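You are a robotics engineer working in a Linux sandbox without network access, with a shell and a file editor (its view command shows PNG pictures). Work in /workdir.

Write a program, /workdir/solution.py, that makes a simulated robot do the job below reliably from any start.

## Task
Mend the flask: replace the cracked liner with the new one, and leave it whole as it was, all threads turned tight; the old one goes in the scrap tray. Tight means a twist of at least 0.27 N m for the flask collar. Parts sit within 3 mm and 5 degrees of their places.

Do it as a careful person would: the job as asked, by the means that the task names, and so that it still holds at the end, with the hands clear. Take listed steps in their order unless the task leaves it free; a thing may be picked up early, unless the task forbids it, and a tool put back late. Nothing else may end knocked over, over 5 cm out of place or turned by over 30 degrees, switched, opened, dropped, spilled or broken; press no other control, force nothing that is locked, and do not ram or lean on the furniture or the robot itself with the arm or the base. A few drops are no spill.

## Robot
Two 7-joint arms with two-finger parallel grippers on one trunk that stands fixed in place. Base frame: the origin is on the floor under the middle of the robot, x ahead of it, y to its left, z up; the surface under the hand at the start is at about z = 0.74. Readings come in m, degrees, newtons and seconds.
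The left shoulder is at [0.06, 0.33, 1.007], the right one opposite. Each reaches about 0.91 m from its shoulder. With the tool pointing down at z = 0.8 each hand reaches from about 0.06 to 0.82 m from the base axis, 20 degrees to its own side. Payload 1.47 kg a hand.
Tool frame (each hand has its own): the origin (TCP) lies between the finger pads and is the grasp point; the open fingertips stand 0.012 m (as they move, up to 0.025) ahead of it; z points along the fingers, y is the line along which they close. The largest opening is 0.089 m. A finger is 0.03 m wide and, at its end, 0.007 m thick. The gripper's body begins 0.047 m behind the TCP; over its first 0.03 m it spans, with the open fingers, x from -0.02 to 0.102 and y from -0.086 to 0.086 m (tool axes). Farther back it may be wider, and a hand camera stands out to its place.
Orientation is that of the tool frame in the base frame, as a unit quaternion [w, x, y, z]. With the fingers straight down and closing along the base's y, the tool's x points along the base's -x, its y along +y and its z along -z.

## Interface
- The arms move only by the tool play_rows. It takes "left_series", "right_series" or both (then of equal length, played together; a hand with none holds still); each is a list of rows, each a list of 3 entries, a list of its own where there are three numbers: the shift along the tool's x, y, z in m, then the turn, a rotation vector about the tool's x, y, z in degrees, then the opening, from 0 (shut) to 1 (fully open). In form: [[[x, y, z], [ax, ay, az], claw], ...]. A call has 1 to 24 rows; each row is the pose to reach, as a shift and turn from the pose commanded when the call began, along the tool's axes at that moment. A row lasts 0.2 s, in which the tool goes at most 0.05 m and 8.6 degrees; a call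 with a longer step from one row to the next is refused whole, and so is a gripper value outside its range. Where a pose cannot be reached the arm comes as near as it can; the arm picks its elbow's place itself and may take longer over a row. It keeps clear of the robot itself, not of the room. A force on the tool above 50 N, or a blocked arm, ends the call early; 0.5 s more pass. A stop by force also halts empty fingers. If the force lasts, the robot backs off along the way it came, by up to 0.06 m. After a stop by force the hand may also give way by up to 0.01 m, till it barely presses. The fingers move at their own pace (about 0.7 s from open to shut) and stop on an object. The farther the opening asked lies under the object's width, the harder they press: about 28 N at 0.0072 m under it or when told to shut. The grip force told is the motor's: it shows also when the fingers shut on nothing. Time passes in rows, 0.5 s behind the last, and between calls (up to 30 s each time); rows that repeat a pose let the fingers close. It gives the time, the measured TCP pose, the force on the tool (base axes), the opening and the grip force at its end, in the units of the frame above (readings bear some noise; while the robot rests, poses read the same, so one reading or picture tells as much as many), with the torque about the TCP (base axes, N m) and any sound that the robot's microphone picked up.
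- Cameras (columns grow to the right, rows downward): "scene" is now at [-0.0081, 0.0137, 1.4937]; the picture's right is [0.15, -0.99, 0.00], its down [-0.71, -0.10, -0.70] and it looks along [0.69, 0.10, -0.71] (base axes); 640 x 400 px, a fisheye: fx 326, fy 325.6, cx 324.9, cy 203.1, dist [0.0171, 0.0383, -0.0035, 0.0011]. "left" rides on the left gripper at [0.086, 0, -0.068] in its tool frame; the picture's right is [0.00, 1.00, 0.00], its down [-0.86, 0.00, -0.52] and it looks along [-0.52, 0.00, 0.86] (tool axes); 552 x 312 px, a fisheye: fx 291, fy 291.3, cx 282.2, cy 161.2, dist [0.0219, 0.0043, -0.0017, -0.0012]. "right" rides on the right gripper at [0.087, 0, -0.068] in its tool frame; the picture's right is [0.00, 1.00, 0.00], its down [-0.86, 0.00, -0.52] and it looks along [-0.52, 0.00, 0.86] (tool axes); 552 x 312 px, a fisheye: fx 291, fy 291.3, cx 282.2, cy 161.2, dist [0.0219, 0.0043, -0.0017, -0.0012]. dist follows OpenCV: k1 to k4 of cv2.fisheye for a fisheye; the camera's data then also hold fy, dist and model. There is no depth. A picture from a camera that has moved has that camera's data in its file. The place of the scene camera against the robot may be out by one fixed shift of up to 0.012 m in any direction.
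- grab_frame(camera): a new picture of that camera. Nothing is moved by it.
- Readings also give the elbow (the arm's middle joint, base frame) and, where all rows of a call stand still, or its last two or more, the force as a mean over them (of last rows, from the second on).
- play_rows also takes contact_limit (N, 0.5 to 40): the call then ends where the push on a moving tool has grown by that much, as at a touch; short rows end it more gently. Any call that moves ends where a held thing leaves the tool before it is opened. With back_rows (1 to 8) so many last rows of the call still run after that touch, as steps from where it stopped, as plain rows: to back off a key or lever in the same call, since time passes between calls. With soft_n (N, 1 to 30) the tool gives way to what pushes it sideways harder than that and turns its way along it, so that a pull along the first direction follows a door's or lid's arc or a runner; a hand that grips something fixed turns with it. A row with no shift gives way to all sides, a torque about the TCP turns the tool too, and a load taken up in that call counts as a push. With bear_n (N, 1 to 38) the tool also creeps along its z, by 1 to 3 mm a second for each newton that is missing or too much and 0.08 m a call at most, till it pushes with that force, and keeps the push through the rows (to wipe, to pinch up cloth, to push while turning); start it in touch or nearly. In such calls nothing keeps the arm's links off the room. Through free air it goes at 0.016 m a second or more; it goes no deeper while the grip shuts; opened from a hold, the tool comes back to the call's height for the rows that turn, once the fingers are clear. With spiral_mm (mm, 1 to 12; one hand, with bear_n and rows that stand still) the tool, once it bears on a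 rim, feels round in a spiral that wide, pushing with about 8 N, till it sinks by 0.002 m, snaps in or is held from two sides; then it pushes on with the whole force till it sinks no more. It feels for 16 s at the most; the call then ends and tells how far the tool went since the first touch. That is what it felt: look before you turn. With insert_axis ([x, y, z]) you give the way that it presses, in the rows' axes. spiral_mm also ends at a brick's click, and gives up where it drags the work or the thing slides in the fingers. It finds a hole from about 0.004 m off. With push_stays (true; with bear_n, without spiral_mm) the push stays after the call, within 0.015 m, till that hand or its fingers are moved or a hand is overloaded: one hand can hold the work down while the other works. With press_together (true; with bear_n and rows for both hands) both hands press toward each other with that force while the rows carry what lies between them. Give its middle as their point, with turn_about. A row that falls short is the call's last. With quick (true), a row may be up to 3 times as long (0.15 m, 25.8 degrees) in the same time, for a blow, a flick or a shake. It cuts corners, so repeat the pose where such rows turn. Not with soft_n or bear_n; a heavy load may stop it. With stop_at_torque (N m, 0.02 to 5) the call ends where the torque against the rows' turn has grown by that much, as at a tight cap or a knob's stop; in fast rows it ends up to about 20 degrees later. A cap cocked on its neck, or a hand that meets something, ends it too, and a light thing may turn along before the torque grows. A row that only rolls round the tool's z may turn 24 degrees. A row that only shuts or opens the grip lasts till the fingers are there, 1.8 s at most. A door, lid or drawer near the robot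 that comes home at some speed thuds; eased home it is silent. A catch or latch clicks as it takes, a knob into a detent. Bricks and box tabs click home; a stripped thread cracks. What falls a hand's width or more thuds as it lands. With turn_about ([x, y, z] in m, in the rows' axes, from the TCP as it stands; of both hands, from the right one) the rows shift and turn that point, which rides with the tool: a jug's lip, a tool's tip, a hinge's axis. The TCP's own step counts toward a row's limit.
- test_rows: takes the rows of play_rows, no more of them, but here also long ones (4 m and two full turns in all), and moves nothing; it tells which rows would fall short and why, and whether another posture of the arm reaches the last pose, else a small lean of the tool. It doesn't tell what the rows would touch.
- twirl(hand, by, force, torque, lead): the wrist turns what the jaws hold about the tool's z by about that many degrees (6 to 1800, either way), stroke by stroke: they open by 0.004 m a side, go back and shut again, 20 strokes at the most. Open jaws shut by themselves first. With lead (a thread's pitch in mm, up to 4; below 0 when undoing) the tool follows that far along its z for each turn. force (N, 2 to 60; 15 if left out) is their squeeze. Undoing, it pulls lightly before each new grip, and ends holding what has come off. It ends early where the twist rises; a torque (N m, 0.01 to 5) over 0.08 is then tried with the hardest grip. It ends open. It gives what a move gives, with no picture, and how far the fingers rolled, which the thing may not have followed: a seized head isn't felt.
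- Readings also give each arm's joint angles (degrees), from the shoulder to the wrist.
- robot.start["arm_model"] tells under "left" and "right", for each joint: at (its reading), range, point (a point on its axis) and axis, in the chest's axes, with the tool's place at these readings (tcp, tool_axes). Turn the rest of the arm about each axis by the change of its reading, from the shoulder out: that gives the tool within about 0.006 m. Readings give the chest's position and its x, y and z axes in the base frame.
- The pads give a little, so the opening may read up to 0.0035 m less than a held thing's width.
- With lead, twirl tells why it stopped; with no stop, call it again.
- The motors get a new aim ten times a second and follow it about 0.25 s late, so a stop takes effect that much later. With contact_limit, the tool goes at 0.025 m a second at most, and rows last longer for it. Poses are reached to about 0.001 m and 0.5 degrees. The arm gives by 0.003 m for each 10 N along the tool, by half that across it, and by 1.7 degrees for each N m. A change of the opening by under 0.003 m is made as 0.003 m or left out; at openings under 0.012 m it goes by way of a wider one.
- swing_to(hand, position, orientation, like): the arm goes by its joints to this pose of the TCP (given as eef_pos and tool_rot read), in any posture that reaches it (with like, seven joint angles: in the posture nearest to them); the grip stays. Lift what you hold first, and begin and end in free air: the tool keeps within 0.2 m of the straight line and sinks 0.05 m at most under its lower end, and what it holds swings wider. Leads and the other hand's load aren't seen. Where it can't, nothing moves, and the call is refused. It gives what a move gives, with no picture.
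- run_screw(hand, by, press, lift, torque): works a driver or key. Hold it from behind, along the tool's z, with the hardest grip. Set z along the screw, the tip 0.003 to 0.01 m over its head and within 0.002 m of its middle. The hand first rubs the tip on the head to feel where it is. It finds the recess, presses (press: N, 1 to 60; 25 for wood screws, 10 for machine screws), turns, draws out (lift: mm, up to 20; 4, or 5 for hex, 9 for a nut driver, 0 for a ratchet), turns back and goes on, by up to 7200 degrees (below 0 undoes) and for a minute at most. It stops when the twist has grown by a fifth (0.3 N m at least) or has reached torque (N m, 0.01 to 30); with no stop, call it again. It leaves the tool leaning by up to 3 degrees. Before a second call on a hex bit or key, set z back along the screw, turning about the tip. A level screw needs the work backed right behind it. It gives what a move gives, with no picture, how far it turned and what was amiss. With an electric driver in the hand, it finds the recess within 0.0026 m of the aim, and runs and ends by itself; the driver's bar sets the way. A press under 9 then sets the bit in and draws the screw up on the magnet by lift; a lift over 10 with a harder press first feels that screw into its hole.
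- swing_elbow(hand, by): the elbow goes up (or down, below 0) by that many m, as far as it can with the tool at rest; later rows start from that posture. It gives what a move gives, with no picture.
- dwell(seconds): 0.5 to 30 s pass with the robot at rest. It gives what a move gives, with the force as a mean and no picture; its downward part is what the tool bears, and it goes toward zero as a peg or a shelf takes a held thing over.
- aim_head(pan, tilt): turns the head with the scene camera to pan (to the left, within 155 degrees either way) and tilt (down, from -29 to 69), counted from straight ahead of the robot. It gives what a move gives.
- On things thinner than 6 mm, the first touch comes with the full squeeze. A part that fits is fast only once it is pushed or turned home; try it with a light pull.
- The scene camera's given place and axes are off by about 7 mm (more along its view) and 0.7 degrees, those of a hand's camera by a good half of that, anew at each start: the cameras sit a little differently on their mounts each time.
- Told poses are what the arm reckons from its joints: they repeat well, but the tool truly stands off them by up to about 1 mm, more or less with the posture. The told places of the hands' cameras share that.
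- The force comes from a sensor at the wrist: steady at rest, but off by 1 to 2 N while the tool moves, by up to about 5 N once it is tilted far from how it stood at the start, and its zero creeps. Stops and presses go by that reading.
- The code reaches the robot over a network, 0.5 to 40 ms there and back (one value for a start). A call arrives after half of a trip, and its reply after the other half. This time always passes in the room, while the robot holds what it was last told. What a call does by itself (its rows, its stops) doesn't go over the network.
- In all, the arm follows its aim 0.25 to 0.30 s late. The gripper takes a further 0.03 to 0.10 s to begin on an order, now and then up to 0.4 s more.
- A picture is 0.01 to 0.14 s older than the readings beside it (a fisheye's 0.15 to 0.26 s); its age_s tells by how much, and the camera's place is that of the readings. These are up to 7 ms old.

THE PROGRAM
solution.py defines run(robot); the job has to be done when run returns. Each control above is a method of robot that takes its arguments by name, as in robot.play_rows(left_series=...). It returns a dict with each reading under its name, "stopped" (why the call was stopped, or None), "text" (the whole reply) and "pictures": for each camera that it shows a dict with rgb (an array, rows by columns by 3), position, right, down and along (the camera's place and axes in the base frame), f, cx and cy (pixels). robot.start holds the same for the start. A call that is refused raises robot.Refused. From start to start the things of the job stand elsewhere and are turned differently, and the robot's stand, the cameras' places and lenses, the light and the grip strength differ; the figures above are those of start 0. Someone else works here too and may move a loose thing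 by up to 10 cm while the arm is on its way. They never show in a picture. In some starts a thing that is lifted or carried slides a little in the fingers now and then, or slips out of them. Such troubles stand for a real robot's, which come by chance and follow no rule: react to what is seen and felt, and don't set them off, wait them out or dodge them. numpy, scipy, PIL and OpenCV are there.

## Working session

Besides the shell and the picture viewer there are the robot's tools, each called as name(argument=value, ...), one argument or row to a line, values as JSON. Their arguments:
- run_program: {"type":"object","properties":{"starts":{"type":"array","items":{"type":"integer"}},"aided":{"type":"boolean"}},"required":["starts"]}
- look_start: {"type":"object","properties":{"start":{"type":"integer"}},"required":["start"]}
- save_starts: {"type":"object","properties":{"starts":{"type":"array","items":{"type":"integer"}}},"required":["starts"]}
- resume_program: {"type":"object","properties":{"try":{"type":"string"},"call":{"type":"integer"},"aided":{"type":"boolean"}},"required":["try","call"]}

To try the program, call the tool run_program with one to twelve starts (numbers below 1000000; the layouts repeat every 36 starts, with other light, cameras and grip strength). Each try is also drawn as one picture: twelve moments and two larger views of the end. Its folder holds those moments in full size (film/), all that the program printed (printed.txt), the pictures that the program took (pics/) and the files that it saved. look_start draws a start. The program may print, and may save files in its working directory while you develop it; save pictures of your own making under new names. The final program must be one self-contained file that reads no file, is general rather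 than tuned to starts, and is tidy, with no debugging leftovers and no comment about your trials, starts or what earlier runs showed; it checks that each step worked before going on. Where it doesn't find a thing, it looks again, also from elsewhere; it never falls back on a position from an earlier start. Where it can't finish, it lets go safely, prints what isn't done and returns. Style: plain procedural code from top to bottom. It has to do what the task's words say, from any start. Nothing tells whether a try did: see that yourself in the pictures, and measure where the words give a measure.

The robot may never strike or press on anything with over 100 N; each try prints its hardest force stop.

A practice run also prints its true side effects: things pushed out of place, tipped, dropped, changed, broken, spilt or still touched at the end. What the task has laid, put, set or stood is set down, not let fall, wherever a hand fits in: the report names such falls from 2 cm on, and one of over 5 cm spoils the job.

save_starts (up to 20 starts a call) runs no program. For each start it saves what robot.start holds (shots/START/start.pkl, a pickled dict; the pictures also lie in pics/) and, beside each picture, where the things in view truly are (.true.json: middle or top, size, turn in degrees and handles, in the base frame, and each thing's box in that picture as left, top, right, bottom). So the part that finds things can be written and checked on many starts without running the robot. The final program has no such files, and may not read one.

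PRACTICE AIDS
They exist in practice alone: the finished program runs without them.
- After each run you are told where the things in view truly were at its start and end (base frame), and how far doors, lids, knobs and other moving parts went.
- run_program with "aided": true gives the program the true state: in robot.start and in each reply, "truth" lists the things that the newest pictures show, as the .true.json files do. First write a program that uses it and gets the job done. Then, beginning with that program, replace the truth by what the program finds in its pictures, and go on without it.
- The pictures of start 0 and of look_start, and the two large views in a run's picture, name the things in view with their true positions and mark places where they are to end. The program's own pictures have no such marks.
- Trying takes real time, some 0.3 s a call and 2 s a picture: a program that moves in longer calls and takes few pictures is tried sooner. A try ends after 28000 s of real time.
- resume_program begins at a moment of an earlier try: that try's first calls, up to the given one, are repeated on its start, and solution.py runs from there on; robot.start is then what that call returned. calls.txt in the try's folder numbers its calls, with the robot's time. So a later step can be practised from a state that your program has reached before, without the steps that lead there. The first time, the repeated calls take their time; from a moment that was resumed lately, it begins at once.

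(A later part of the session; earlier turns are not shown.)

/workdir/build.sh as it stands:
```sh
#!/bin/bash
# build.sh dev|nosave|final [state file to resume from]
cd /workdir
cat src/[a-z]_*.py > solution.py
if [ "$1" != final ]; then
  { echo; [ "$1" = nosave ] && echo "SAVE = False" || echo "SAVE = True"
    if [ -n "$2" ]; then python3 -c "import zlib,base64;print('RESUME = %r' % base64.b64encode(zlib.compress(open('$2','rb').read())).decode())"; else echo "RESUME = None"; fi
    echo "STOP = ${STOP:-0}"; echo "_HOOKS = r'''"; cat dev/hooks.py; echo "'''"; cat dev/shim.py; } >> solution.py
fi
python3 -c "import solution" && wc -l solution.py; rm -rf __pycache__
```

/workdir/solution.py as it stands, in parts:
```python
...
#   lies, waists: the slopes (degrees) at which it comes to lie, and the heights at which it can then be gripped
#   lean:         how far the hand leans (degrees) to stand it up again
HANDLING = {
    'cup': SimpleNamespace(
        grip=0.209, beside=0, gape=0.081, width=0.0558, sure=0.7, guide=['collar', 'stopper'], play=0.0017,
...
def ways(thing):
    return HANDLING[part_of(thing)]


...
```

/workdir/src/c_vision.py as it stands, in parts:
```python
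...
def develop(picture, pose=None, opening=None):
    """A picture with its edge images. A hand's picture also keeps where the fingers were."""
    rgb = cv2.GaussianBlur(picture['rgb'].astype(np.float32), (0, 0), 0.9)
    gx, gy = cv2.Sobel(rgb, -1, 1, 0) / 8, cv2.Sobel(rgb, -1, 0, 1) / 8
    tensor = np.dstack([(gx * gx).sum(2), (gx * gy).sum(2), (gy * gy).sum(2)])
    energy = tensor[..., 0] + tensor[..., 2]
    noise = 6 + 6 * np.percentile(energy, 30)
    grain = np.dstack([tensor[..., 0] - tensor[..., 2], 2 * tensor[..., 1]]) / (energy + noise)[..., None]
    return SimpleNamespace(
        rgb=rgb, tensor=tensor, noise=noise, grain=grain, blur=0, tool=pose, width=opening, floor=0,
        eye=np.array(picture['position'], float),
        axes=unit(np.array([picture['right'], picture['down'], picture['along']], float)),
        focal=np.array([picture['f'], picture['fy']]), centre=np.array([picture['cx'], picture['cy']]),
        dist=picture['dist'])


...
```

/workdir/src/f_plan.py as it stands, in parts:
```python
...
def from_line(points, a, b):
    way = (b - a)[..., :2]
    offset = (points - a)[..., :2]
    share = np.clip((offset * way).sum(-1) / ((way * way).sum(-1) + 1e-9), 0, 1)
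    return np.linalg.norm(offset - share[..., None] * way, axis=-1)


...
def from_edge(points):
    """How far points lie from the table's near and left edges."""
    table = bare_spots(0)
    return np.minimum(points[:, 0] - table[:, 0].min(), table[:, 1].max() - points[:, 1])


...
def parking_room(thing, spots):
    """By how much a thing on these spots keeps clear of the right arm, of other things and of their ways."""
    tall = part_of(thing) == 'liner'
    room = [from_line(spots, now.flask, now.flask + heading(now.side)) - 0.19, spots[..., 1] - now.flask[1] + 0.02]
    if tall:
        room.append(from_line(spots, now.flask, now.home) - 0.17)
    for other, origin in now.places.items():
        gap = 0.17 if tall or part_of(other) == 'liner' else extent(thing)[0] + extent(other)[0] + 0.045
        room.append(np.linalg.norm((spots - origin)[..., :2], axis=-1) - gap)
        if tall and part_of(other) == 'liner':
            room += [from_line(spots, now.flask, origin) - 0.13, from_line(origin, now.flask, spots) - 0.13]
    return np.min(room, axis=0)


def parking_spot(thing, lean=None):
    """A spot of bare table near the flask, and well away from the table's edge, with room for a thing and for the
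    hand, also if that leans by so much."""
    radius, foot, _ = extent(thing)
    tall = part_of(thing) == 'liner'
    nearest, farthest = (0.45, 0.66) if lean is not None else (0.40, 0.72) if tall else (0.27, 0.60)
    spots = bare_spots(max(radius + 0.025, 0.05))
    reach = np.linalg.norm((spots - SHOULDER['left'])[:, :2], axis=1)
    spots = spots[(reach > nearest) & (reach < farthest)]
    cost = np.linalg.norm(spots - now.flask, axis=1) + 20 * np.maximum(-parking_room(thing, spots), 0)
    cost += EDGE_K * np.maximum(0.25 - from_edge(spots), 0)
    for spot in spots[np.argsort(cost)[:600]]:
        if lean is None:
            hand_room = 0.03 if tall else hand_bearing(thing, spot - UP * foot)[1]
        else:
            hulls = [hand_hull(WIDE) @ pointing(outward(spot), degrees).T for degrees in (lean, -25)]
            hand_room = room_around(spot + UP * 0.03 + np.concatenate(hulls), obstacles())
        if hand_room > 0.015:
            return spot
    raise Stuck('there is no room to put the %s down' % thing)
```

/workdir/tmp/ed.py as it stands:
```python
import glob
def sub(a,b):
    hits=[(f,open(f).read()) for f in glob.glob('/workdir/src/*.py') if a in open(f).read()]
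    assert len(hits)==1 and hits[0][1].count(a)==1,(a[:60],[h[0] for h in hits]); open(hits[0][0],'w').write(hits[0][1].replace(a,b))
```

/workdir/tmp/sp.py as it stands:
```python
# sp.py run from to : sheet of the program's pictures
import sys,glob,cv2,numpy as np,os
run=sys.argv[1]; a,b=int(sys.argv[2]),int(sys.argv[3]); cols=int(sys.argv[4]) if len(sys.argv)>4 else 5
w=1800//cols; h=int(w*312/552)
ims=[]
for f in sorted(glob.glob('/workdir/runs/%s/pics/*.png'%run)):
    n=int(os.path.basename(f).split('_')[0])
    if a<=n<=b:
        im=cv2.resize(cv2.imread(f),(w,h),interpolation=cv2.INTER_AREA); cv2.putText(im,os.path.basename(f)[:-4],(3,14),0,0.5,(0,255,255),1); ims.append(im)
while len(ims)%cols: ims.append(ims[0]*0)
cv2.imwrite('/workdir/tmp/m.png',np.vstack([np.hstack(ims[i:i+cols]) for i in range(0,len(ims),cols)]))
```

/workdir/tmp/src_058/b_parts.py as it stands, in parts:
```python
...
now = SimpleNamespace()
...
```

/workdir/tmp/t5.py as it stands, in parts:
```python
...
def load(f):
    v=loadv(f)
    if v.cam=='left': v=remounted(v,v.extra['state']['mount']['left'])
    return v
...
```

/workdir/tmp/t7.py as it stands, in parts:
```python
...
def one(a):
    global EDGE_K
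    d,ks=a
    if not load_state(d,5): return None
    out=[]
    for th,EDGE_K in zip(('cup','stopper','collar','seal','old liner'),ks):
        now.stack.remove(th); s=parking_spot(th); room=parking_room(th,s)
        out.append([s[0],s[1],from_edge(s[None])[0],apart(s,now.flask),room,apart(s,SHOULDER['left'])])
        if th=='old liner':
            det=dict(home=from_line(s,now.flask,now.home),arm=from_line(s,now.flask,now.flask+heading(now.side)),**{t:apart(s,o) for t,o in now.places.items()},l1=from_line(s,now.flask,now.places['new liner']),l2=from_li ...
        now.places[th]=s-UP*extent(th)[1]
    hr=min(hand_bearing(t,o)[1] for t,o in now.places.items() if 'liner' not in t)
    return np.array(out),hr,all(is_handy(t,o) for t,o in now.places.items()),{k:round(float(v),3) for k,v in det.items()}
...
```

```bash
cd /workdir && sed -i "s/if not load_state(d,5): return None/if not load_state(d,5) or 'cup' not in now.stack: return None/" tmp/t7.py && time python3 tmp/t7.py 2>&1 | tail -40 | cut -c1-230
```

```text
k [0, 0, 0, 0, 0] 51 hand room min 0.015 unhandy 0 edge med [0.136 0.184 0.128 0.176 0.168] n<0.13 [23 14 26 15 18] room min [-0.008 -0.002 -0.    -0.008 -0.04 ]
     _start14 {'home': 0.558, 'arm': 0.558, 'new liner': 0.334, 'cup': 0.552, 'stopper': 0.416, 'collar': 0.258, 'seal': 0.142, 'l1': 0.334, 'l2': 0.101}
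     _start83 {'home': 0.544, 'arm': 0.544, 'new liner': 0.296, 'cup': 0.376, 'stopper': 0.515, 'collar': 0.179, 'seal': 0.13, 'l1': 0.296, 'l2': 0.114}
     start101 {'home': 0.551, 'arm': 0.553, 'new liner': 0.368, 'cup': 0.384, 'stopper': 0.24, 'collar': 0.14, 'seal': 0.142, 'l1': 0.368, 'l2': 0.134}
k [1, 1, 1, 1, 1] 51 hand room min 0.018 unhandy 0 edge med [0.264 0.184 0.152 0.176 0.184] n<0.13 [ 3 11 21 11 13] room min [-0.002 -0.008 -0.009 -0.014 -0.058]
     _start14 {'home': 0.558, 'arm': 0.558, 'new liner': 0.334, 'cup': 0.552, 'stopper': 0.406, 'collar': 0.258, 'seal': 0.142, 'l1': 0.334, 'l2': 0.101}
     _start16 {'home': 0.149, 'arm': 0.273, 'new liner': 0.31, 'cup': 0.389, 'stopper': 0.453, 'collar': 0.547, 'seal': 0.544, 'l1': 0.256, 'l2': 0.253}
     _start65 {'home': 0.113, 'arm': 0.164, 'new liner': 0.313, 'cup': 0.345, 'stopper': 0.468, 'collar': 0.57, 'seal': 0.531, 'l1': 0.164, 'l2': 0.25}
     _start83 {'home': 0.544, 'arm': 0.544, 'new liner': 0.296, 'cup': 0.376, 'stopper': 0.515, 'collar': 0.179, 'seal': 0.483, 'l1': 0.296, 'l2': 0.114}
     start101 {'home': 0.12, 'arm': 0.214, 'new liner': 0.319, 'cup': 0.382, 'stopper': 0.484, 'collar': 0.583, 'seal': 0.542, 'l1': 0.213, 'l2': 0.249}
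k [1, 1, 0, 0, 0] 51 hand room min 0.015 unhandy 0 edge med [0.264 0.184 0.096 0.144 0.168] n<0.13 [ 3 11 41 20 15] room min [-0.002 -0.008 -0.01  -0.011 -0.04 ]
     _start14 {'home': 0.558, 'arm': 0.558, 'new liner': 0.334, 'cup': 0.552, 'stopper': 0.406, 'collar': 0.258, 'seal': 0.142, 'l1': 0.334, 'l2': 0.101}
     _start65 {'home': 0.572, 'arm': 0.573, 'new liner': 0.391, 'cup': 0.4, 'stopper': 0.248, 'collar': 0.136, 'seal': 0.17, 'l1': 0.391, 'l2': 0.139}
     _start83 {'home': 0.544, 'arm': 0.544, 'new liner': 0.296, 'cup': 0.376, 'stopper': 0.515, 'collar': 0.179, 'seal': 0.13, 'l1': 0.296, 'l2': 0.114}
     start101 {'home': 0.551, 'arm': 0.553, 'new liner': 0.368, 'cup': 0.384, 'stopper': 0.24, 'collar': 0.14, 'seal': 0.142, 'l1': 0.368, 'l2': 0.134}
k [1, 1, 0, 0, 1] 51 hand room min 0.015 unhandy 0 edge med [0.264 0.184 0.096 0.144 0.192] n<0.13 [ 3 11 41 20  9] room min [-0.002 -0.008 -0.01  -0.011 -0.058]
     _start14 {'home': 0.558, 'arm': 0.558, 'new liner': 0.334, 'cup': 0.552, 'stopper': 0.406, 'collar': 0.258, 'seal': 0.142, 'l1': 0.334, 'l2': 0.101}
     _start16 {'home': 0.149, 'arm': 0.273, 'new liner': 0.31, 'cup': 0.389, 'stopper': 0.453, 'collar': 0.555, 'seal': 0.544, 'l1': 0.256, 'l2': 0.253}
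     _start65 {'home': 0.113, 'arm': 0.164, 'new liner': 0.313, 'cup': 0.345, 'stopper': 0.468, 'collar': 0.562, 'seal': 0.537, 'l1': 0.164, 'l2': 0.25}
     _start83 {'home': 0.435, 'arm': 0.517, 'new liner': 0.251, 'cup': 0.461, 'stopper': 0.331, 'collar': 0.394, 'seal': 0.256, 'l1': 0.251, 'l2': 0.087}
     start101 {'home': 0.12, 'arm': 0.214, 'new liner': 0.319, 'cup': 0.382, 'stopper': 0.484, 'collar': 0.581, 'seal': 0.55, 'l1': 0.213, 'l2': 0.249}
real	0m24.512s
user	0m39.525s
sys	0m3.878s
```

```bash
cd /workdir && python3 - <<'E'
exec(open('tmp/ed.py').read())
sub("        room.append(from_line(spots, now.flask, now.home) - 0.17)\n","        room.append(3 * (from_line(spots, now.flask, now.home) - 0.17))\n")
E
sed -i 's/for k in (\[0\]\*5.*/for k in ([1,1,1,1,0],[1]*5):/' tmp/t7.py && time python3 tmp/t7.py 2>&1 | tail -40 | cut -c1-230
```

```text
k [1, 1, 1, 1, 0] 51 hand room min 0.018 unhandy 0 edge med [0.264 0.184 0.152 0.176 0.136] n<0.13 [ 3 11 21 11 25] room min [-0.002 -0.008 -0.009 -0.014 -0.059]
     _start14 {'home': 0.558, 'arm': 0.558, 'new liner': 0.334, 'cup': 0.552, 'stopper': 0.406, 'collar': 0.258, 'seal': 0.142, 'l1': 0.334, 'l2': 0.101}
     _start65 {'home': 0.542, 'arm': 0.562, 'new liner': 0.345, 'cup': 0.413, 'stopper': 0.272, 'collar': 0.133, 'seal': 0.142, 'l1': 0.345, 'l2': 0.096}
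     _start83 {'home': 0.544, 'arm': 0.544, 'new liner': 0.296, 'cup': 0.376, 'stopper': 0.515, 'collar': 0.179, 'seal': 0.483, 'l1': 0.296, 'l2': 0.114}
     start101 {'home': 0.528, 'arm': 0.545, 'new liner': 0.331, 'cup': 0.396, 'stopper': 0.258, 'collar': 0.111, 'seal': 0.111, 'l1': 0.331, 'l2': 0.099}
k [1, 1, 1, 1, 1] 51 hand room min 0.018 unhandy 0 edge med [0.264 0.184 0.152 0.176 0.184] n<0.13 [ 3 11 21 11 16] room min [-0.002 -0.008 -0.009 -0.014 -0.075]
     _start14 {'home': 0.558, 'arm': 0.558, 'new liner': 0.334, 'cup': 0.552, 'stopper': 0.406, 'collar': 0.258, 'seal': 0.142, 'l1': 0.334, 'l2': 0.101}
     _start65 {'home': 0.542, 'arm': 0.562, 'new liner': 0.345, 'cup': 0.413, 'stopper': 0.272, 'collar': 0.133, 'seal': 0.142, 'l1': 0.345, 'l2': 0.096}
     _start83 {'home': 0.544, 'arm': 0.544, 'new liner': 0.296, 'cup': 0.376, 'stopper': 0.515, 'collar': 0.179, 'seal': 0.483, 'l1': 0.296, 'l2': 0.114}
     start101 {'home': 0.146, 'arm': 0.23, 'new liner': 0.344, 'cup': 0.404, 'stopper': 0.507, 'collar': 0.608, 'seal': 0.567, 'l1': 0.23, 'l2': 0.25}
real	0m13.372s
user	0m20.043s
sys	0m2.234s
```

```bash
cd /workdir && python3 - <<'E'
exec(open('tmp/ed.py').read())
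sub("    cost += EDGE_K * np.maximum(0.25 - from_edge(spots), 0)\n","    cost += np.maximum(EDGE_K - from_edge(spots), 0)\n")
E
sed -i 's/for k in (\[1,1,1,1,0\].*/for k in ([.25,.25,.14,.12,.1],[.25,.25,.18,.12,.1],[.25,.2,.12,.1,.1]):/' tmp/t7.py && time python3 tmp/t7.py 2>&1 | tail -40 | cut -c1-230
```

```text
k [0.25, 0.25, 0.14, 0.12, 0.1] 51 hand room min 0.015 unhandy 0 edge med [0.264 0.184 0.136 0.144 0.16 ] n<0.13 [ 3 11 25 21 19] room min [-0.002 -0.008 -0.009 -0.011 -0.055]
     _start14 {'home': 0.558, 'arm': 0.558, 'new liner': 0.334, 'cup': 0.552, 'stopper': 0.406, 'collar': 0.258, 'seal': 0.142, 'l1': 0.334, 'l2': 0.101}
     _start65 {'home': 0.572, 'arm': 0.573, 'new liner': 0.391, 'cup': 0.4, 'stopper': 0.248, 'collar': 0.136, 'seal': 0.17, 'l1': 0.391, 'l2': 0.139}
     _start83 {'home': 0.544, 'arm': 0.544, 'new liner': 0.296, 'cup': 0.376, 'stopper': 0.515, 'collar': 0.179, 'seal': 0.13, 'l1': 0.296, 'l2': 0.114}
     start101 {'home': 0.535, 'arm': 0.546, 'new liner': 0.339, 'cup': 0.391, 'stopper': 0.251, 'collar': 0.115, 'seal': 0.115, 'l1': 0.339, 'l2': 0.109}
k [0.25, 0.25, 0.18, 0.12, 0.1] 51 hand room min 0.015 unhandy 0 edge med [0.264 0.184 0.144 0.136 0.16 ] n<0.13 [ 3 11 23 25 20] room min [-0.002 -0.008 -0.009 -0.011 -0.075]
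     _start14 {'home': 0.558, 'arm': 0.558, 'new liner': 0.334, 'cup': 0.552, 'stopper': 0.406, 'collar': 0.258, 'seal': 0.142, 'l1': 0.334, 'l2': 0.101}
     _start65 {'home': 0.542, 'arm': 0.562, 'new liner': 0.345, 'cup': 0.413, 'stopper': 0.272, 'collar': 0.133, 'seal': 0.142, 'l1': 0.345, 'l2': 0.096}
     _start83 {'home': 0.544, 'arm': 0.544, 'new liner': 0.296, 'cup': 0.376, 'stopper': 0.515, 'collar': 0.179, 'seal': 0.13, 'l1': 0.296, 'l2': 0.114}
     start101 {'home': 0.146, 'arm': 0.23, 'new liner': 0.344, 'cup': 0.404, 'stopper': 0.507, 'collar': 0.608, 'seal': 0.567, 'l1': 0.23, 'l2': 0.25}
k [0.25, 0.2, 0.12, 0.1, 0.1] 51 hand room min 0.015 unhandy 0 edge med [0.264 0.184 0.12  0.136 0.16 ] n<0.13 [ 3 11 37 23 18] room min [-0.002 -0.008 -0.009 -0.011 -0.04 ]
     _start14 {'home': 0.558, 'arm': 0.558, 'new liner': 0.334, 'cup': 0.552, 'stopper': 0.406, 'collar': 0.258, 'seal': 0.142, 'l1': 0.334, 'l2': 0.101}
     _start65 {'home': 0.572, 'arm': 0.573, 'new liner': 0.391, 'cup': 0.4, 'stopper': 0.248, 'collar': 0.136, 'seal': 0.17, 'l1': 0.391, 'l2': 0.139}
     _start83 {'home': 0.544, 'arm': 0.544, 'new liner': 0.296, 'cup': 0.376, 'stopper': 0.515, 'collar': 0.179, 'seal': 0.13, 'l1': 0.296, 'l2': 0.114}
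     start101 {'home': 0.545, 'arm': 0.55, 'new liner': 0.356, 'cup': 0.385, 'stopper': 0.242, 'collar': 0.132, 'seal': 0.131, 'l1': 0.356, 'l2': 0.125}
real	0m21.791s
user	0m32.510s
sys	0m3.144s
```

```bash
cd /workdir && python3 - <<'E'
exec(open('tmp/ed.py').read())
sub("    cost += np.maximum(EDGE_K - from_edge(spots), 0)\n","    cost += np.maximum(ways(thing).berth - from_edge(spots), 0)\n")
sub("#   lean:         how far the hand leans (degrees) to stand it up again\n","#   lean:         how far the hand leans (degrees) to stand it up again\n#   berth:        how far from the table's edge it is best kept, since it may roll\n")
for a,b in ((42,.25),(52,.2),(53,.12),(40,.1),(65,.1)): sub(", lean=%d),"%a,", lean=%d, berth=%s),"%(a,b))
E
./build.sh final; python3 tmp/unused.py; awk 'length>120{print FILENAME": "FNR}' solution.py; md5sum solution.py
cat > tmp/t8.py <<'E'
import glob,os,sys
for d in sorted(glob.glob('/workdir/runs/%s_start*'%sys.argv[1])):
    L=[l.split() for l in open(d+'/calls.txt') if l[0].isdigit()]
    print(d[-3:],'pics',sum(l[-1]=='grab_frame' for l in L),'twirls',[int(float(l[1])) for l in L if l[-1]=='twirl'],'end',L[-1][1], '|', open(d+'/printed.txt').read().strip()[-90:])
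E
python3 tmp/t8.py 059 | cut -c1-110; ls runs/059_start115/pics | grep png | sed -n 20,60p | tr '\n' ' '; python3 tmp/sp.py 059_start115 130 260 6
```

```text
1743 solution.py
unused top run
unused attrs []
77e03aaf297a523d996517d6d1fd2caf  solution.py
112 pics 56 twirls [275, 306, 660, 685] end 897.9 | The flask is mended and the old liner is in the scrap tray
113 pics 55 twirls [275, 307, 651, 676] end 891.0 | The flask is mended and the old liner is in the scrap tray
114 pics 57 twirls [274, 306, 699, 724] end 950.1 | The flask is mended and the old liner is in the scrap tray
115 pics 60 twirls [263, 295, 438, 510, 854, 879] end 1099.4 | The flask is mended and the old liner is in the
116 pics 66 twirls [267, 298, 646, 670] end 1043.7 | The flask is mended and the old liner is in the scrap tra
117 pics 67 twirls [276, 308, 763, 788] end 1009.0 | The flask is mended and the old liner is in the scrap tra
118 pics 56 twirls [270, 302, 662, 686] end 898.9 | The flask is mended and the old liner is in the scrap tray
119 pics 87 twirls [271, 303, 778, 803] end 1324.5 | Stopped: the old liner did not stay in the tray. Not done
120 pics 75 twirls [278, 311, 393, 826, 851] end 1214.8 | ot found. Not done: fit the stopper, fit the cup, pu
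121 pics 56 twirls [272, 303, 632, 657] end 878.3 | The flask is mended and the old liner is in the scrap tray
122 pics 58 twirls [264, 296, 651, 676] end 894.6 | The flask is mended and the old liner is in the scrap tray
123 pics 88 twirls [539, 557, 1076, 1101] end 1379.8 | The flask is mended and the old liner is in the scrap t
103_left.png 110_left.png 128_left.png 135_left.png 154_left.png 161_left.png 183_left.png 188_left.png 193_left.png 219_left.png 234_left.png 264_left.png 271_left.png 289_left.png 296_left.png 302_left.png 306_left.png 322_left.png 336_left.png 343_left.png 346_left.png 363_left.png 377_left.png 383_left.png 386_left.png 402_left.png 408_left.png 428_left.png 435_left.png 438_left.png 452_left.png 465_left.png 472_left.png 475_left.png 488_left.png 493_left.png 528_scene.png 531_left.png 534_left.png 539_scene.png 544_left.png 
```

View /workdir/tmp/m.png

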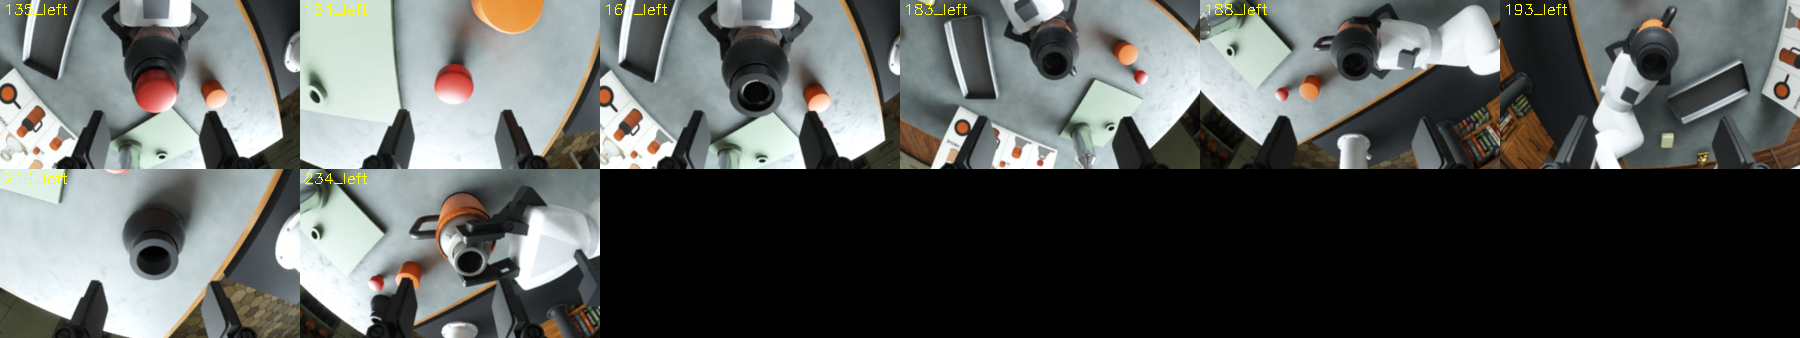

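```bash
cd /workdir && for s in 115 120 112; do echo "$s: $(grep -B2 -A12 -m2 twirl runs/059_start$s/calls.txt | awk '{printf "%s:%s:%s ",$1,$2,substr($4,1,5)}')"; done; echo; grep -h -A4 "come off" runs/05[04]_start*/log.txt | grep -E "left the|recover" | cut -c1-200 | head; python3 tmp/sp.py 059_start120 150 240 6
```

```text
115: 137:199.3:play_ 138:201.0:play_ 139:263.7:twirl 140:295.5:twirl 141:297.2:play_ 142:298.9:play_ 143:300.3:play_ 144:301.2:play_ 145:302.2:play_ 146:304.8:play_ 147:307.4:play_ 148:309.9:play_ 149:312.5:play_ 150:313.2:play_ 151:314.2:dwell 152:314.2:grab_ 
120: 137:214.1:play_ 138:215.8:play_ 139:278.4:twirl 140:311.3:twirl 141:313.1:play_ 142:314.7:play_ 143:316.1:play_ 144:317.0:play_ 145:318.0:play_ 146:321.2:play_ 147:324.3:play_ 148:327.5:play_ 149:328.2:play_ 150:329.2:dwell 151:329.2:grab_ 152:331.4:play_ 
112: 136:211.0:play_ 137:212.7:play_ 138:275.2:twirl 139:306.9:twirl 140:308.7:play_ 141:311.1:play_ 142:312.3:play_ 143:313.4:play_ 144:314.8:play_ 145:316.2:play_ 146:317.1:play_ 147:320.9:play_ 148:322.1:play_ 149:323.7:play_ 150:324.7:dwell 151:324.7:grab_ 
```

View /workdir/tmp/m.png

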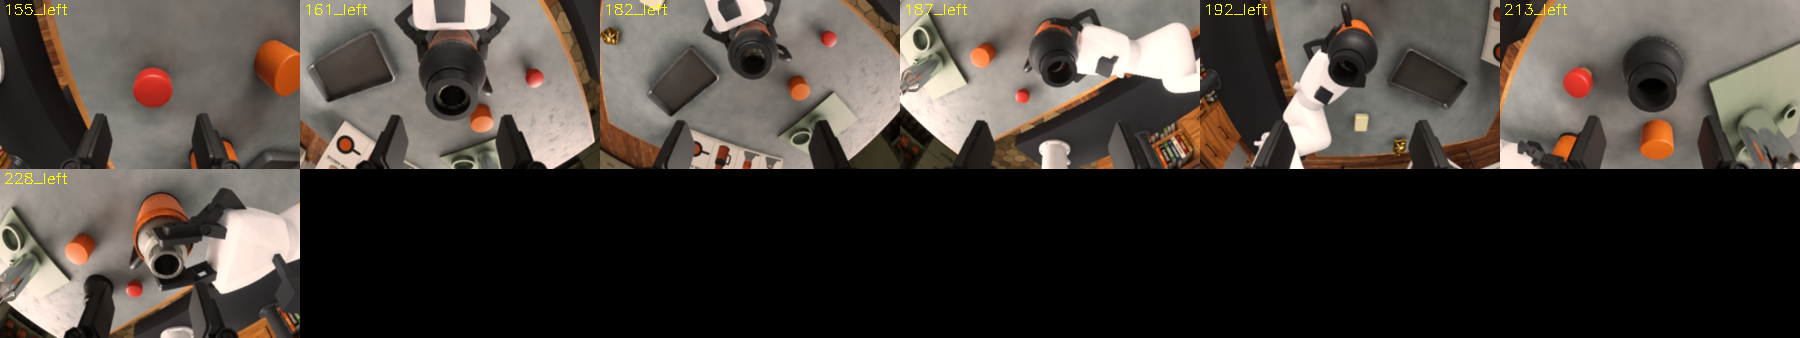

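```bash
cd /workdir && cp -r src tmp/src_061 && cp solution.py tmp/final_061.py && md5sum solution.py
```

```text
77e03aaf297a523d996517d6d1fd2caf  solution.py
```

run_program(
  starts=[155,156,158,137,149,144,130,124,125,126,127,128],
)

```text
start 155: the program ran to its end; ended at 904 s after 492 calls; force stops 0; side effects: none; picture: runs/061_start155/film.png
truly, at the start (base frame, m): flask shell middle [0.617, 0.12, 0.808], turned -77.0 degrees; new liner middle [0.497, 0.366, 0.838], turned -13.0 degrees; flask cup middle [0.622, 0.099, 0.939], turned -77.0 degrees; flask collar middle [0.622, 0.099, 0.898], turned -77.0 degrees; scrap tray top [0.55, -0.109, 0.744], turned -106.0 degrees
truly, at the end (base frame, m): flask shell middle [0.619, 0.117, 0.808], turned -77.0 degrees; flask cup middle [0.625, 0.095, 0.939], turned -88.0 degrees; flask collar middle [0.624, 0.095, 0.898], turned -19.0 degrees; cracked liner middle [0.549, -0.107, 0.833], turned -77.0 degrees; brass frog middle [0.53, -0.38, 0.776], turned -93.0 degrees
The flask is mended and the old liner is in the scrap tray.

start 156: the program ran to its end; ended at 875 s after 482 calls; force stops 0; side effects: none; picture: runs/061_start156/film.png
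truly, at the start (base frame, m): flask shell middle [0.692, 0.186, 0.808], turned -94.0 degrees; new liner middle [0.597, 0.414, 0.838], turned -137.0 degrees; flask cup middle [0.691, 0.164, 0.939], turned -94.0 degrees; flask collar middle [0.691, 0.164, 0.898], turned -94.0 degrees; scrap tray top [0.656, -0.062, 0.744], turned -117.0 degrees; soap bar middle [0.44, -0.21, 0.751], turned -97.0 degrees
truly, at the end (base frame, m): flask shell middle [0.693, 0.182, 0.808], turned -92.0 degrees; flask cup middle [0.692, 0.16, 0.939], turned -100.0 degrees; flask collar middle [0.693, 0.16, 0.898], turned -37.0 degrees; cracked liner middle [0.659, -0.061, 0.833], turned -83.0 degrees; scrap tray top [0.656, -0.062, 0.744], turned -117.0 degrees; brass frog middle [0.58, -0.33, 0.776], turned -93.0 degrees
The flask is mended and the old liner is in the scrap tray.

start 158: the program ran to its end; ended at 885 s after 490 calls; force stops 0; side effects: none; picture: runs/061_start158/film.png
truly, at the start (base frame, m): flask shell middle [0.63, 0.018, 0.808], turned -130.0 degrees; new liner middle [0.518, 0.328, 0.838], turned -19.0 degrees; flask cup middle [0.615, 0.001, 0.939], turned -130.0 degrees; flask collar middle [0.615, 0.001, 0.898], turned -130.0 degrees; scrap tray top [0.588, -0.165, 0.744], turned -97.0 degrees; soap bar middle [0.39, -0.31, 0.751], turned -97.0 degrees
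truly, at the end (base frame, m): flask shell middle [0.63, 0.018, 0.808], turned -128.0 degrees; flask cup middle [0.617, 0.001, 0.939], turned -139.0 degrees; flask collar middle [0.616, 0.0, 0.898], turned -86.0 degrees; cracked liner middle [0.58, -0.167, 0.833], turned -121.0 degrees; brass frog middle [0.53, -0.43, 0.776], turned -93.0 degrees
The flask is mended and the old liner is in the scrap tray.

start 137: the program ran to its end; ended at 931 s after 521 calls; force stops 0; side effects: none; picture: runs/061_start137/film.png
truly, at the start (base frame, m): flask shell middle [0.677, 0.166, 0.808], turned -66.0 degrees; new liner middle [0.53, 0.309, 0.838], turned 16.0 degrees; flask cup middle [0.686, 0.146, 0.939], turned -66.0 degrees; flask collar middle [0.686, 0.146, 0.898], turned -66.0 degrees; scrap tray top [0.628, -0.18, 0.744], turned -93.0 degrees; soap bar middle [0.39, -0.31, 0.751], turned -97.0 degrees
truly, at the end (base frame, m): flask shell middle [0.666, 0.149, 0.808], turned -55.0 degrees; flask cup middle [0.679, 0.131, 0.939], turned -54.0 degrees; flask collar middle [0.679, 0.132, 0.898], turned 8.0 degrees; cracked liner middle [0.571, -0.173, 0.833], turned -71.0 degrees; scrap tray top [0.628, -0.18, 0.744], turned -93.0 degrees; brass frog middle [0.53, -0.43, 0.776], turned -93.0 degrees; scrap tray middle [0.628, -0.18, 0.755], turned -93.0 degrees
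The flask is mended and the old liner is in the scrap tray.

start 149: the program ran to its end; ended at 1033 s after 544 calls; force stops 0; side effects: none; picture: runs/061_start149/film.png
truly, at the start (base frame, m): flask shell middle [0.649, 0.169, 0.808], turned -70.0 degrees; new liner middle [0.757, 0.448, 0.838], turned -160.0 degrees; flask cup middle [0.656, 0.149, 0.939], turned -70.0 degrees; flask collar middle [0.656, 0.149, 0.898], turned -70.0 degrees; scrap tray top [0.698, -0.091, 0.744], turned -73.0 degrees; soap bar middle [0.49, -0.21, 0.751], turned -97.0 degrees
truly, at the end (base frame, m): flask shell middle [0.651, 0.167, 0.808], turned -65.0 degrees; flask cup middle [0.66, 0.147, 0.939], turned -71.0 degrees; flask collar middle [0.66, 0.147, 0.898], turned -15.0 degrees; cracked liner middle [0.631, -0.114, 0.833], turned -68.0 degrees; scrap tray top [0.698, -0.091, 0.744], turned -73.0 degrees; brass frog middle [0.63, -0.33, 0.776], turned -93.0 degrees; soap bar middle [0.49, -0.21, 0.751], turned -97.0 degrees
The flask is mended and the old liner is in the scrap tray.

start 144: the program ran to its end; ended at 1125 s after 606 calls; force stops 0; side effects: none; picture: runs/061_start144/film.png
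truly, at the start (base frame, m): flask shell middle [0.606, 0.082, 0.808], turned -101.0 degrees; new liner middle [0.713, 0.392, 0.838], turned 49.0 degrees; flask cup middle [0.602, 0.06, 0.939], turned -101.0 degrees; flask collar middle [0.602, 0.06, 0.898], turned -101.0 degrees; scrap tray top [0.67, -0.165, 0.744], turned -97.0 degrees; soap bar middle [0.44, -0.31, 0.751], turned -97.0 degrees
truly, at the end (base frame, m): flask shell middle [0.606, 0.078, 0.808], turned -101.0 degrees; flask cup middle [0.602, 0.057, 0.939], turned -98.0 degrees; flask collar middle [0.602, 0.057, 0.898], turned -48.0 degrees; cracked liner middle [0.603, -0.155, 0.833], turned -98.0 degrees; scrap tray top [0.67, -0.165, 0.744], turned -97.0 degrees; brass frog middle [0.58, -0.43, 0.776], turned -93.0 degrees; soap bar middle [0.44, -0.31, 0.751], turned -97.0 degrees
The flask is mended and the old liner is in the scrap tray.

start 130: the program ran to its end; ended at 1128 s after 638 calls; force stops 0; side effects: none; picture: runs/061_start130/film.png
truly, at the start (base frame, m): flask shell middle [0.681, -0.036, 0.808], turned -85.0 degrees; new liner middle [0.649, 0.314, 0.838], turned 106.0 degrees; flask cup middle [0.683, -0.058, 0.939], turned -85.0 degrees; flask collar middle [0.683, -0.058, 0.898], turned -85.0 degrees; scrap tray top [0.599, -0.225, 0.744], turned -93.0 degrees; soap bar middle [0.44, -0.36, 0.751], turned -97.0 degrees
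truly, at the end (base frame, m): flask shell middle [0.683, -0.04, 0.808], turned -83.0 degrees; flask cup middle [0.685, -0.062, 0.939], turned -81.0 degrees; flask collar middle [0.685, -0.061, 0.898], turned 99.0 degrees; cracked liner middle [0.533, -0.225, 0.833], turned -77.0 degrees; scrap tray top [0.599, -0.225, 0.744], turned -93.0 degrees; brass frog middle [0.58, -0.48, 0.776], turned -93.0 degrees; soap bar middle [0.44, -0.36, 0.751], turned -97.0 degrees; scrap tray middle [0.599, -0.225, 0.755], turned -93.0 degrees
The flask is mended and the old liner is in the scrap tray.

start 124: the program ran to its end; ended at 1049 s after 603 calls; force stops 0; side effects: none; picture: runs/061_start124/film.png
truly, at the start (base frame, m): flask shell middle [0.565, 0.216, 0.808], turned -46.0 degrees; new liner middle [0.558, 0.39, 0.838], turned -137.0 degrees; flask cup middle [0.58, 0.2, 0.939], turned -46.0 degrees; flask collar middle [0.58, 0.2, 0.898], turned -46.0 degrees; scrap tray top [0.561, -0.02, 0.744], turned -98.0 degrees; scrap tray middle [0.561, -0.02, 0.755], turned -98.0 degrees; soap bar middle [0.39, -0.21, 0.751], turned -97.0 degrees
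truly, at the end (base frame, m): flask shell middle [0.569, 0.215, 0.808], turned -47.0 degrees; flask cup middle [0.583, 0.199, 0.939], turned -138.0 degrees; flask collar middle [0.584, 0.199, 0.898], turned 4.0 degrees; cracked liner middle [0.557, -0.021, 0.833], turned -51.0 degrees; brass frog middle [0.53, -0.33, 0.776], turned -93.0 degrees
The flask is mended and the old liner is in the scrap tray.

start 125: the program ran to its end; ended at 914 s after 480 calls; force stops 0; side effects: none; picture: runs/061_start125/film.png
truly, at the start (base frame, m): flask shell middle [0.634, 0.219, 0.808], turned -53.0 degrees; new liner middle [0.626, 0.429, 0.838], turned 179.0 degrees; flask cup middle [0.647, 0.201, 0.939], turned -53.0 degrees; flask collar middle [0.647, 0.201, 0.898], turned -53.0 degrees; scrap tray top [0.626, -0.016, 0.744], turned -63.0 degrees; soap bar middle [0.44, -0.21, 0.751], turned -97.0 degrees; scrap tray middle [0.626, -0.016, 0.755], turned -63.0 degrees
truly, at the end (base frame, m): flask shell middle [0.637, 0.215, 0.808], turned -56.0 degrees; flask cup middle [0.65, 0.197, 0.939], turned -63.0 degrees; flask collar middle [0.649, 0.196, 0.898], turned 165.0 degrees; cracked liner middle [0.628, -0.017, 0.833], turned -49.0 degrees; scrap tray top [0.626, -0.016, 0.744], turned -63.0 degrees; brass frog middle [0.58, -0.33, 0.776], turned -93.0 degrees
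The flask is mended and the old liner is in the scrap tray.

start 126: the program ran to its end; ended at 923 s after 515 calls; force stops 0; side effects: none; picture: runs/061_start126/film.png
truly, at the start (base frame, m): flask shell middle [0.668, 0.063, 0.808], turned -108.0 degrees; new liner middle [0.558, 0.306, 0.838], turned -120.0 degrees; flask cup middle [0.661, 0.043, 0.939], turned -108.0 degrees; flask collar middle [0.661, 0.043, 0.898], turned -108.0 degrees; scrap tray top [0.551, -0.131, 0.744], turned -83.0 degrees
truly, at the end (base frame, m): flask shell middle [0.67, 0.059, 0.808], turned -109.0 degrees; flask cup middle [0.663, 0.038, 0.939], turned 142.0 degrees; flask collar middle [0.663, 0.039, 0.898], turned -56.0 degrees; cracked liner middle [0.553, -0.121, 0.833], turned -101.0 degrees; scrap tray top [0.551, -0.131, 0.744], turned -83.0 degrees; brass frog middle [0.53, -0.43, 0.776], turned -93.0 degrees
The flask is mended and the old liner is in the scrap tray.

start 127: the program ran to its end; ended at 911 s after 504 calls; force stops 0; side effects: none; picture: runs/061_start127/film.png
truly, at the start (base frame, m): flask shell middle [0.556, 0.119, 0.808], turned -96.0 degrees; new liner middle [0.593, 0.464, 0.838], turned 142.0 degrees; flask cup middle [0.553, 0.098, 0.939], turned -96.0 degrees; flask collar middle [0.553, 0.098, 0.898], turned -96.0 degrees; scrap tray top [0.577, -0.082, 0.744], turned -104.0 degrees
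truly, at the end (base frame, m): flask shell middle [0.558, 0.118, 0.808], turned -95.0 degrees; flask cup middle [0.556, 0.096, 0.939], turned -107.0 degrees; flask collar middle [0.555, 0.096, 0.898], turned -46.0 degrees; cracked liner middle [0.578, -0.084, 0.833], turned -93.0 degrees; scrap tray top [0.577, -0.082, 0.744], turned -104.0 degrees; brass frog middle [0.53, -0.33, 0.776], turned -93.0 degrees
The flask is mended and the old liner is in the scrap tray.

start 128: the program ran to its end; ended at 891 s after 489 calls; force stops 0; side effects: none; picture: runs/061_start128/film.png
truly, at the start (base frame, m): flask shell middle [0.536, 0.19, 0.808], turned -93.0 degrees; new liner middle [0.601, 0.392, 0.838], turned -52.0 degrees; flask cup middle [0.535, 0.168, 0.939], turned -93.0 degrees; flask collar middle [0.535, 0.168, 0.898], turned -93.0 degrees; scrap tray top [0.688, -0.079, 0.744], turned -90.0 degrees; soap bar middle [0.44, -0.21, 0.751], turned -97.0 degrees
truly, at the end (base frame, m): flask shell middle [0.538, 0.189, 0.808], turned -93.0 degrees; flask cup middle [0.538, 0.166, 0.939], turned -90.0 degrees; flask collar middle [0.537, 0.167, 0.898], turned -130.0 degrees; cracked liner middle [0.648, -0.079, 0.833], turned -90.0 degrees; brass frog middle [0.58, -0.33, 0.776], turned -93.0 degrees
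The flask is mended and the old liner is in the scrap tray.
```

```bash
cd /workdir && cat > tmp/ver.py <<'E'
# ver.py RUN : per start: empty shell, new liner + seal, stopper, end view
import sys,glob,cv2,json,numpy as np
tiles=[]
for d in sorted(glob.glob('/workdir/runs/%s_start*'%sys.argv[1])):
    P=[(f,json.load(open(f[:-4]+'.json'))) for f in sorted(glob.glob(d+'/pics/*_left.png'),key=lambda f:int(f.split('/')[-1].split('_')[0]))]
    row=[]
    for z in (0.999,1.049,1.075):
        c=[f for f,j in P if abs(j['position'][2]-z)<0.003 and abs(j['along'][2]+0.858)<0.012 and j['position'][1]<0.15]
        im=cv2.imread(c[-1])[30:270,160:400] if c else np.zeros((240,240,3),np.uint8)
        row.append(cv2.resize(im,(170,170),interpolation=cv2.INTER_AREA))
    e=cv2.imread(d+'/film.png')[600:1000,0:640]
    row.append(cv2.resize(e[40:340,120:600],(272,170),interpolation=cv2.INTER_AREA))
    r=np.hstack(row); cv2.putText(r,d.split('start')[1],(3,16),0,0.6,(0,255,255),2); tiles.append(r)
while len(tiles)%2: tiles.append(tiles[0]*0)
cv2.imwrite('/workdir/tmp/m.png',np.vstack([np.hstack(tiles[i:i+2]) for i in range(0,len(tiles),2)]))
E
python3 tmp/ver.py 061; python3 tmp/t8.py 061 | cut -c1-62
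```

```text
124 pics 74 twirls [265, 296, 817, 842] end 1048.9 | The flask
125 pics 56 twirls [278, 310, 674, 700] end 913.6 | The flask 
126 pics 58 twirls [270, 302, 674, 699] end 922.9 | The flask 
127 pics 56 twirls [276, 308, 656, 681] end 910.5 | The flask 
128 pics 56 twirls [288, 305, 655, 680] end 891.3 | The flask 
130 pics 74 twirls [265, 296, 675, 700] end 1127.9 | The flask
137 pics 56 twirls [276, 309, 686, 711] end 930.7 | The flask 
144 pics 71 twirls [273, 306, 880, 905] end 1124.8 | The flask
149 pics 68 twirls [434, 466, 803, 828] end 1033.1 | The flask
155 pics 56 twirls [276, 308, 657, 683] end 903.9 | The flask 
156 pics 55 twirls [271, 302, 646, 670] end 874.6 | The flask 
158 pics 55 twirls [271, 303, 653, 679] end 885.2 | The flask 
```

View /workdir/tmp/m.png

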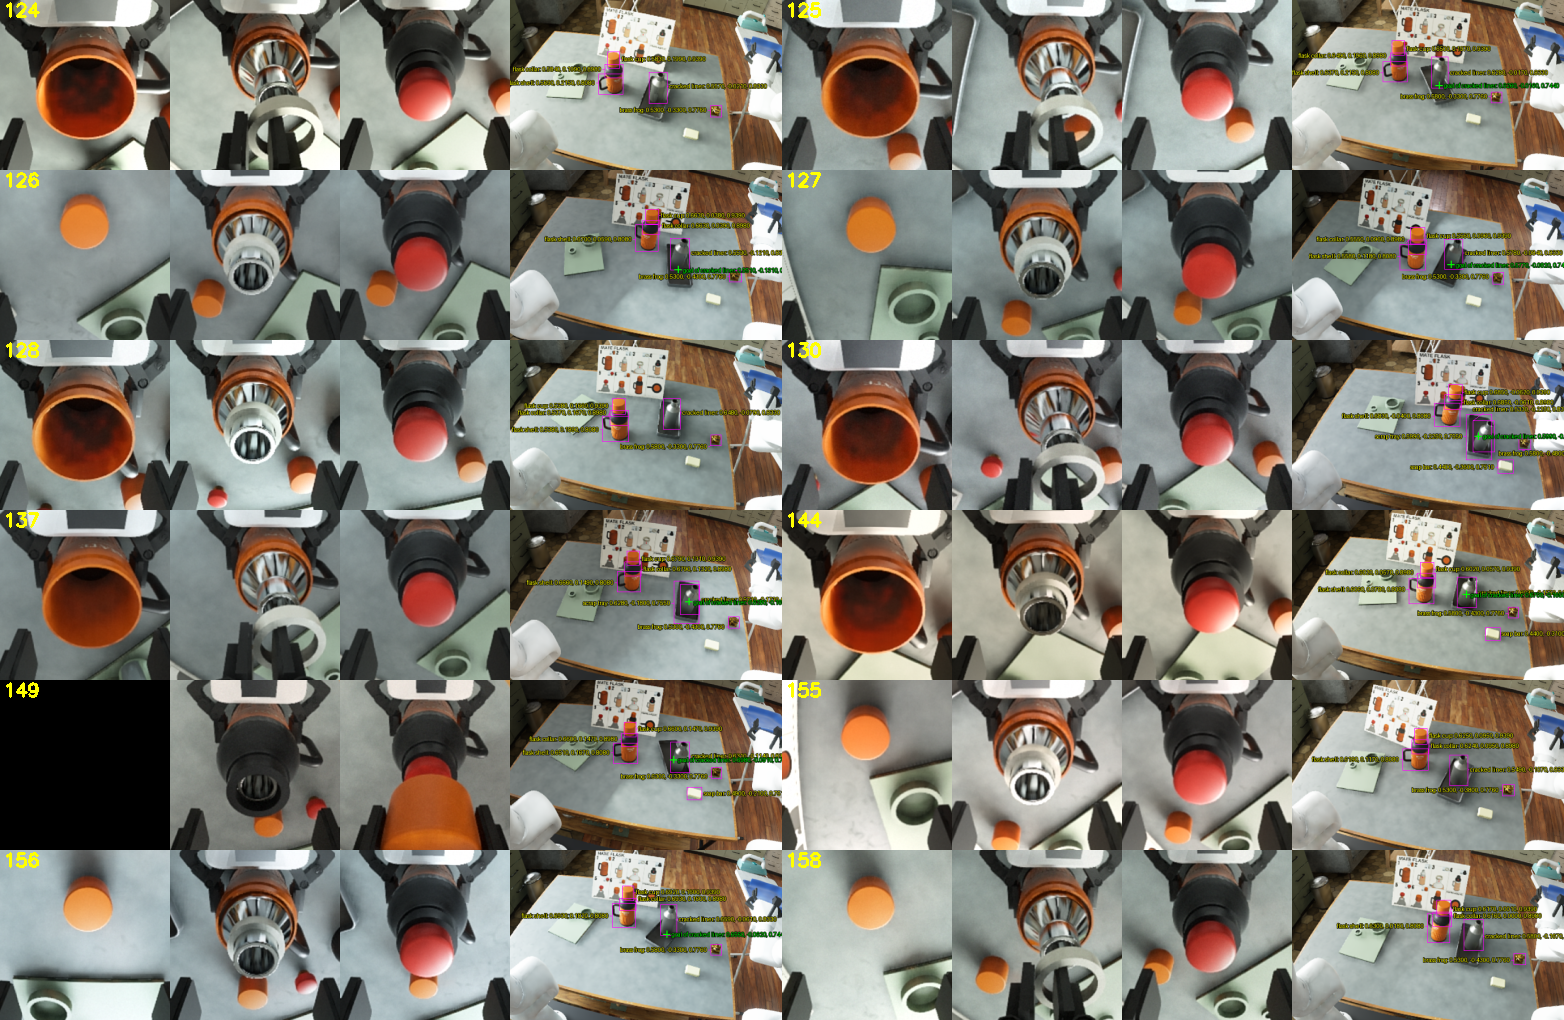

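```bash
cd /workdir && cat > tmp/ver2.py <<'E'
# ver2.py RUN : the look at the flask's top before the collar is fetched (seal should be on the neck)
import sys,glob,cv2,json,numpy as np
tiles=[]
for d in sorted(glob.glob('/workdir/runs/%s_start*'%sys.argv[1])):
    L=[l.split() for l in open(d+'/calls.txt') if l[0].isdigit()]
    tw=[i for i,l in enumerate(L) if l[-1]=='twirl']
    P=[(f,json.load(open(f[:-4]+'.json'))) for f in sorted(glob.glob(d+'/pics/*.png'),key=lambda f:int(f.split('/')[-1].split('_')[0])) if '/000_' not in f]
    n=sum(l[-1]=='grab_frame' for l in L[:tw[-1]])
    c=[f for f,j in P[:n] if 1.04<j['position'][2]<1.058 and j['position'][1]<0.15 and j['position'][0]<0.45 and 'left' in f]
    r=cv2.imread(c[-1])[40:250,180:390]; cv2.putText(r,d.split('start')[1],(3,16),0,0.6,(0,255,255),2); tiles.append(r)
while len(tiles)%6: tiles.append(tiles[0]*0)
cv2.imwrite('/workdir/tmp/m2.png',np.vstack([np.hstack(tiles[i:i+6]) for i in range(0,len(tiles),6)]))
E
python3 tmp/ver2.py 061
cat > tmp/odd.py <<'E'
# odd.py run... : pictures round the start of each recovery (first wide or tilted look after the survey)
import sys,glob,cv2,json,numpy as np
rows=[]
for run in sys.argv[1:]:
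    P=[(f,json.load(open(f[:-4]+'.json'))) for f in sorted(glob.glob('/workdir/runs/%s/pics/*.png'%run),key=lambda f:int(f.split('/')[-1].split('_')[0])) if '/000_' not in f]
    odd=[i for i,(f,j) in enumerate(P) if i>8 and 'left' in f and j['position'][2]>1.2 and not ('scene' in P[i-1][0] or 'scene' in P[i-2][0] or 'scene' in P[i-3][0]) and i<len(P)-1]
    odd+=[i for i,(f,j) in enumerate(P) if i>8 and 'right' in f]
    odd=sorted(odd); firsts=[i for k,i in enumerate(odd) if k==0 or i-odd[k-1]>6]
    print(run,firsts,len(P))
    for i in firsts:
        r=[]
        for f,_ in (P[max(i-5,0):i+4]+P[-1:]*9)[:9]:
            im=cv2.resize(cv2.imread(f),(220,124),interpolation=cv2.INTER_AREA); cv2.putText(im,run[-3:]+' '+f.split('/')[-1][:3],(2,12),0,0.42,(0,255,255),1); r.append(im)
        rows.append(np.hstack(r))
cv2.imwrite('/workdir/tmp/m.png',np.vstack(rows))
E
python3 tmp/odd.py 061_start124 061_start130 061_start144 061_start149 061_start126
```

```text
061_start124 [38, 46] 74
061_start130 [22] 74
061_start144 [30, 37] 71
061_start149 [18] 68
061_start126 [] 58
```

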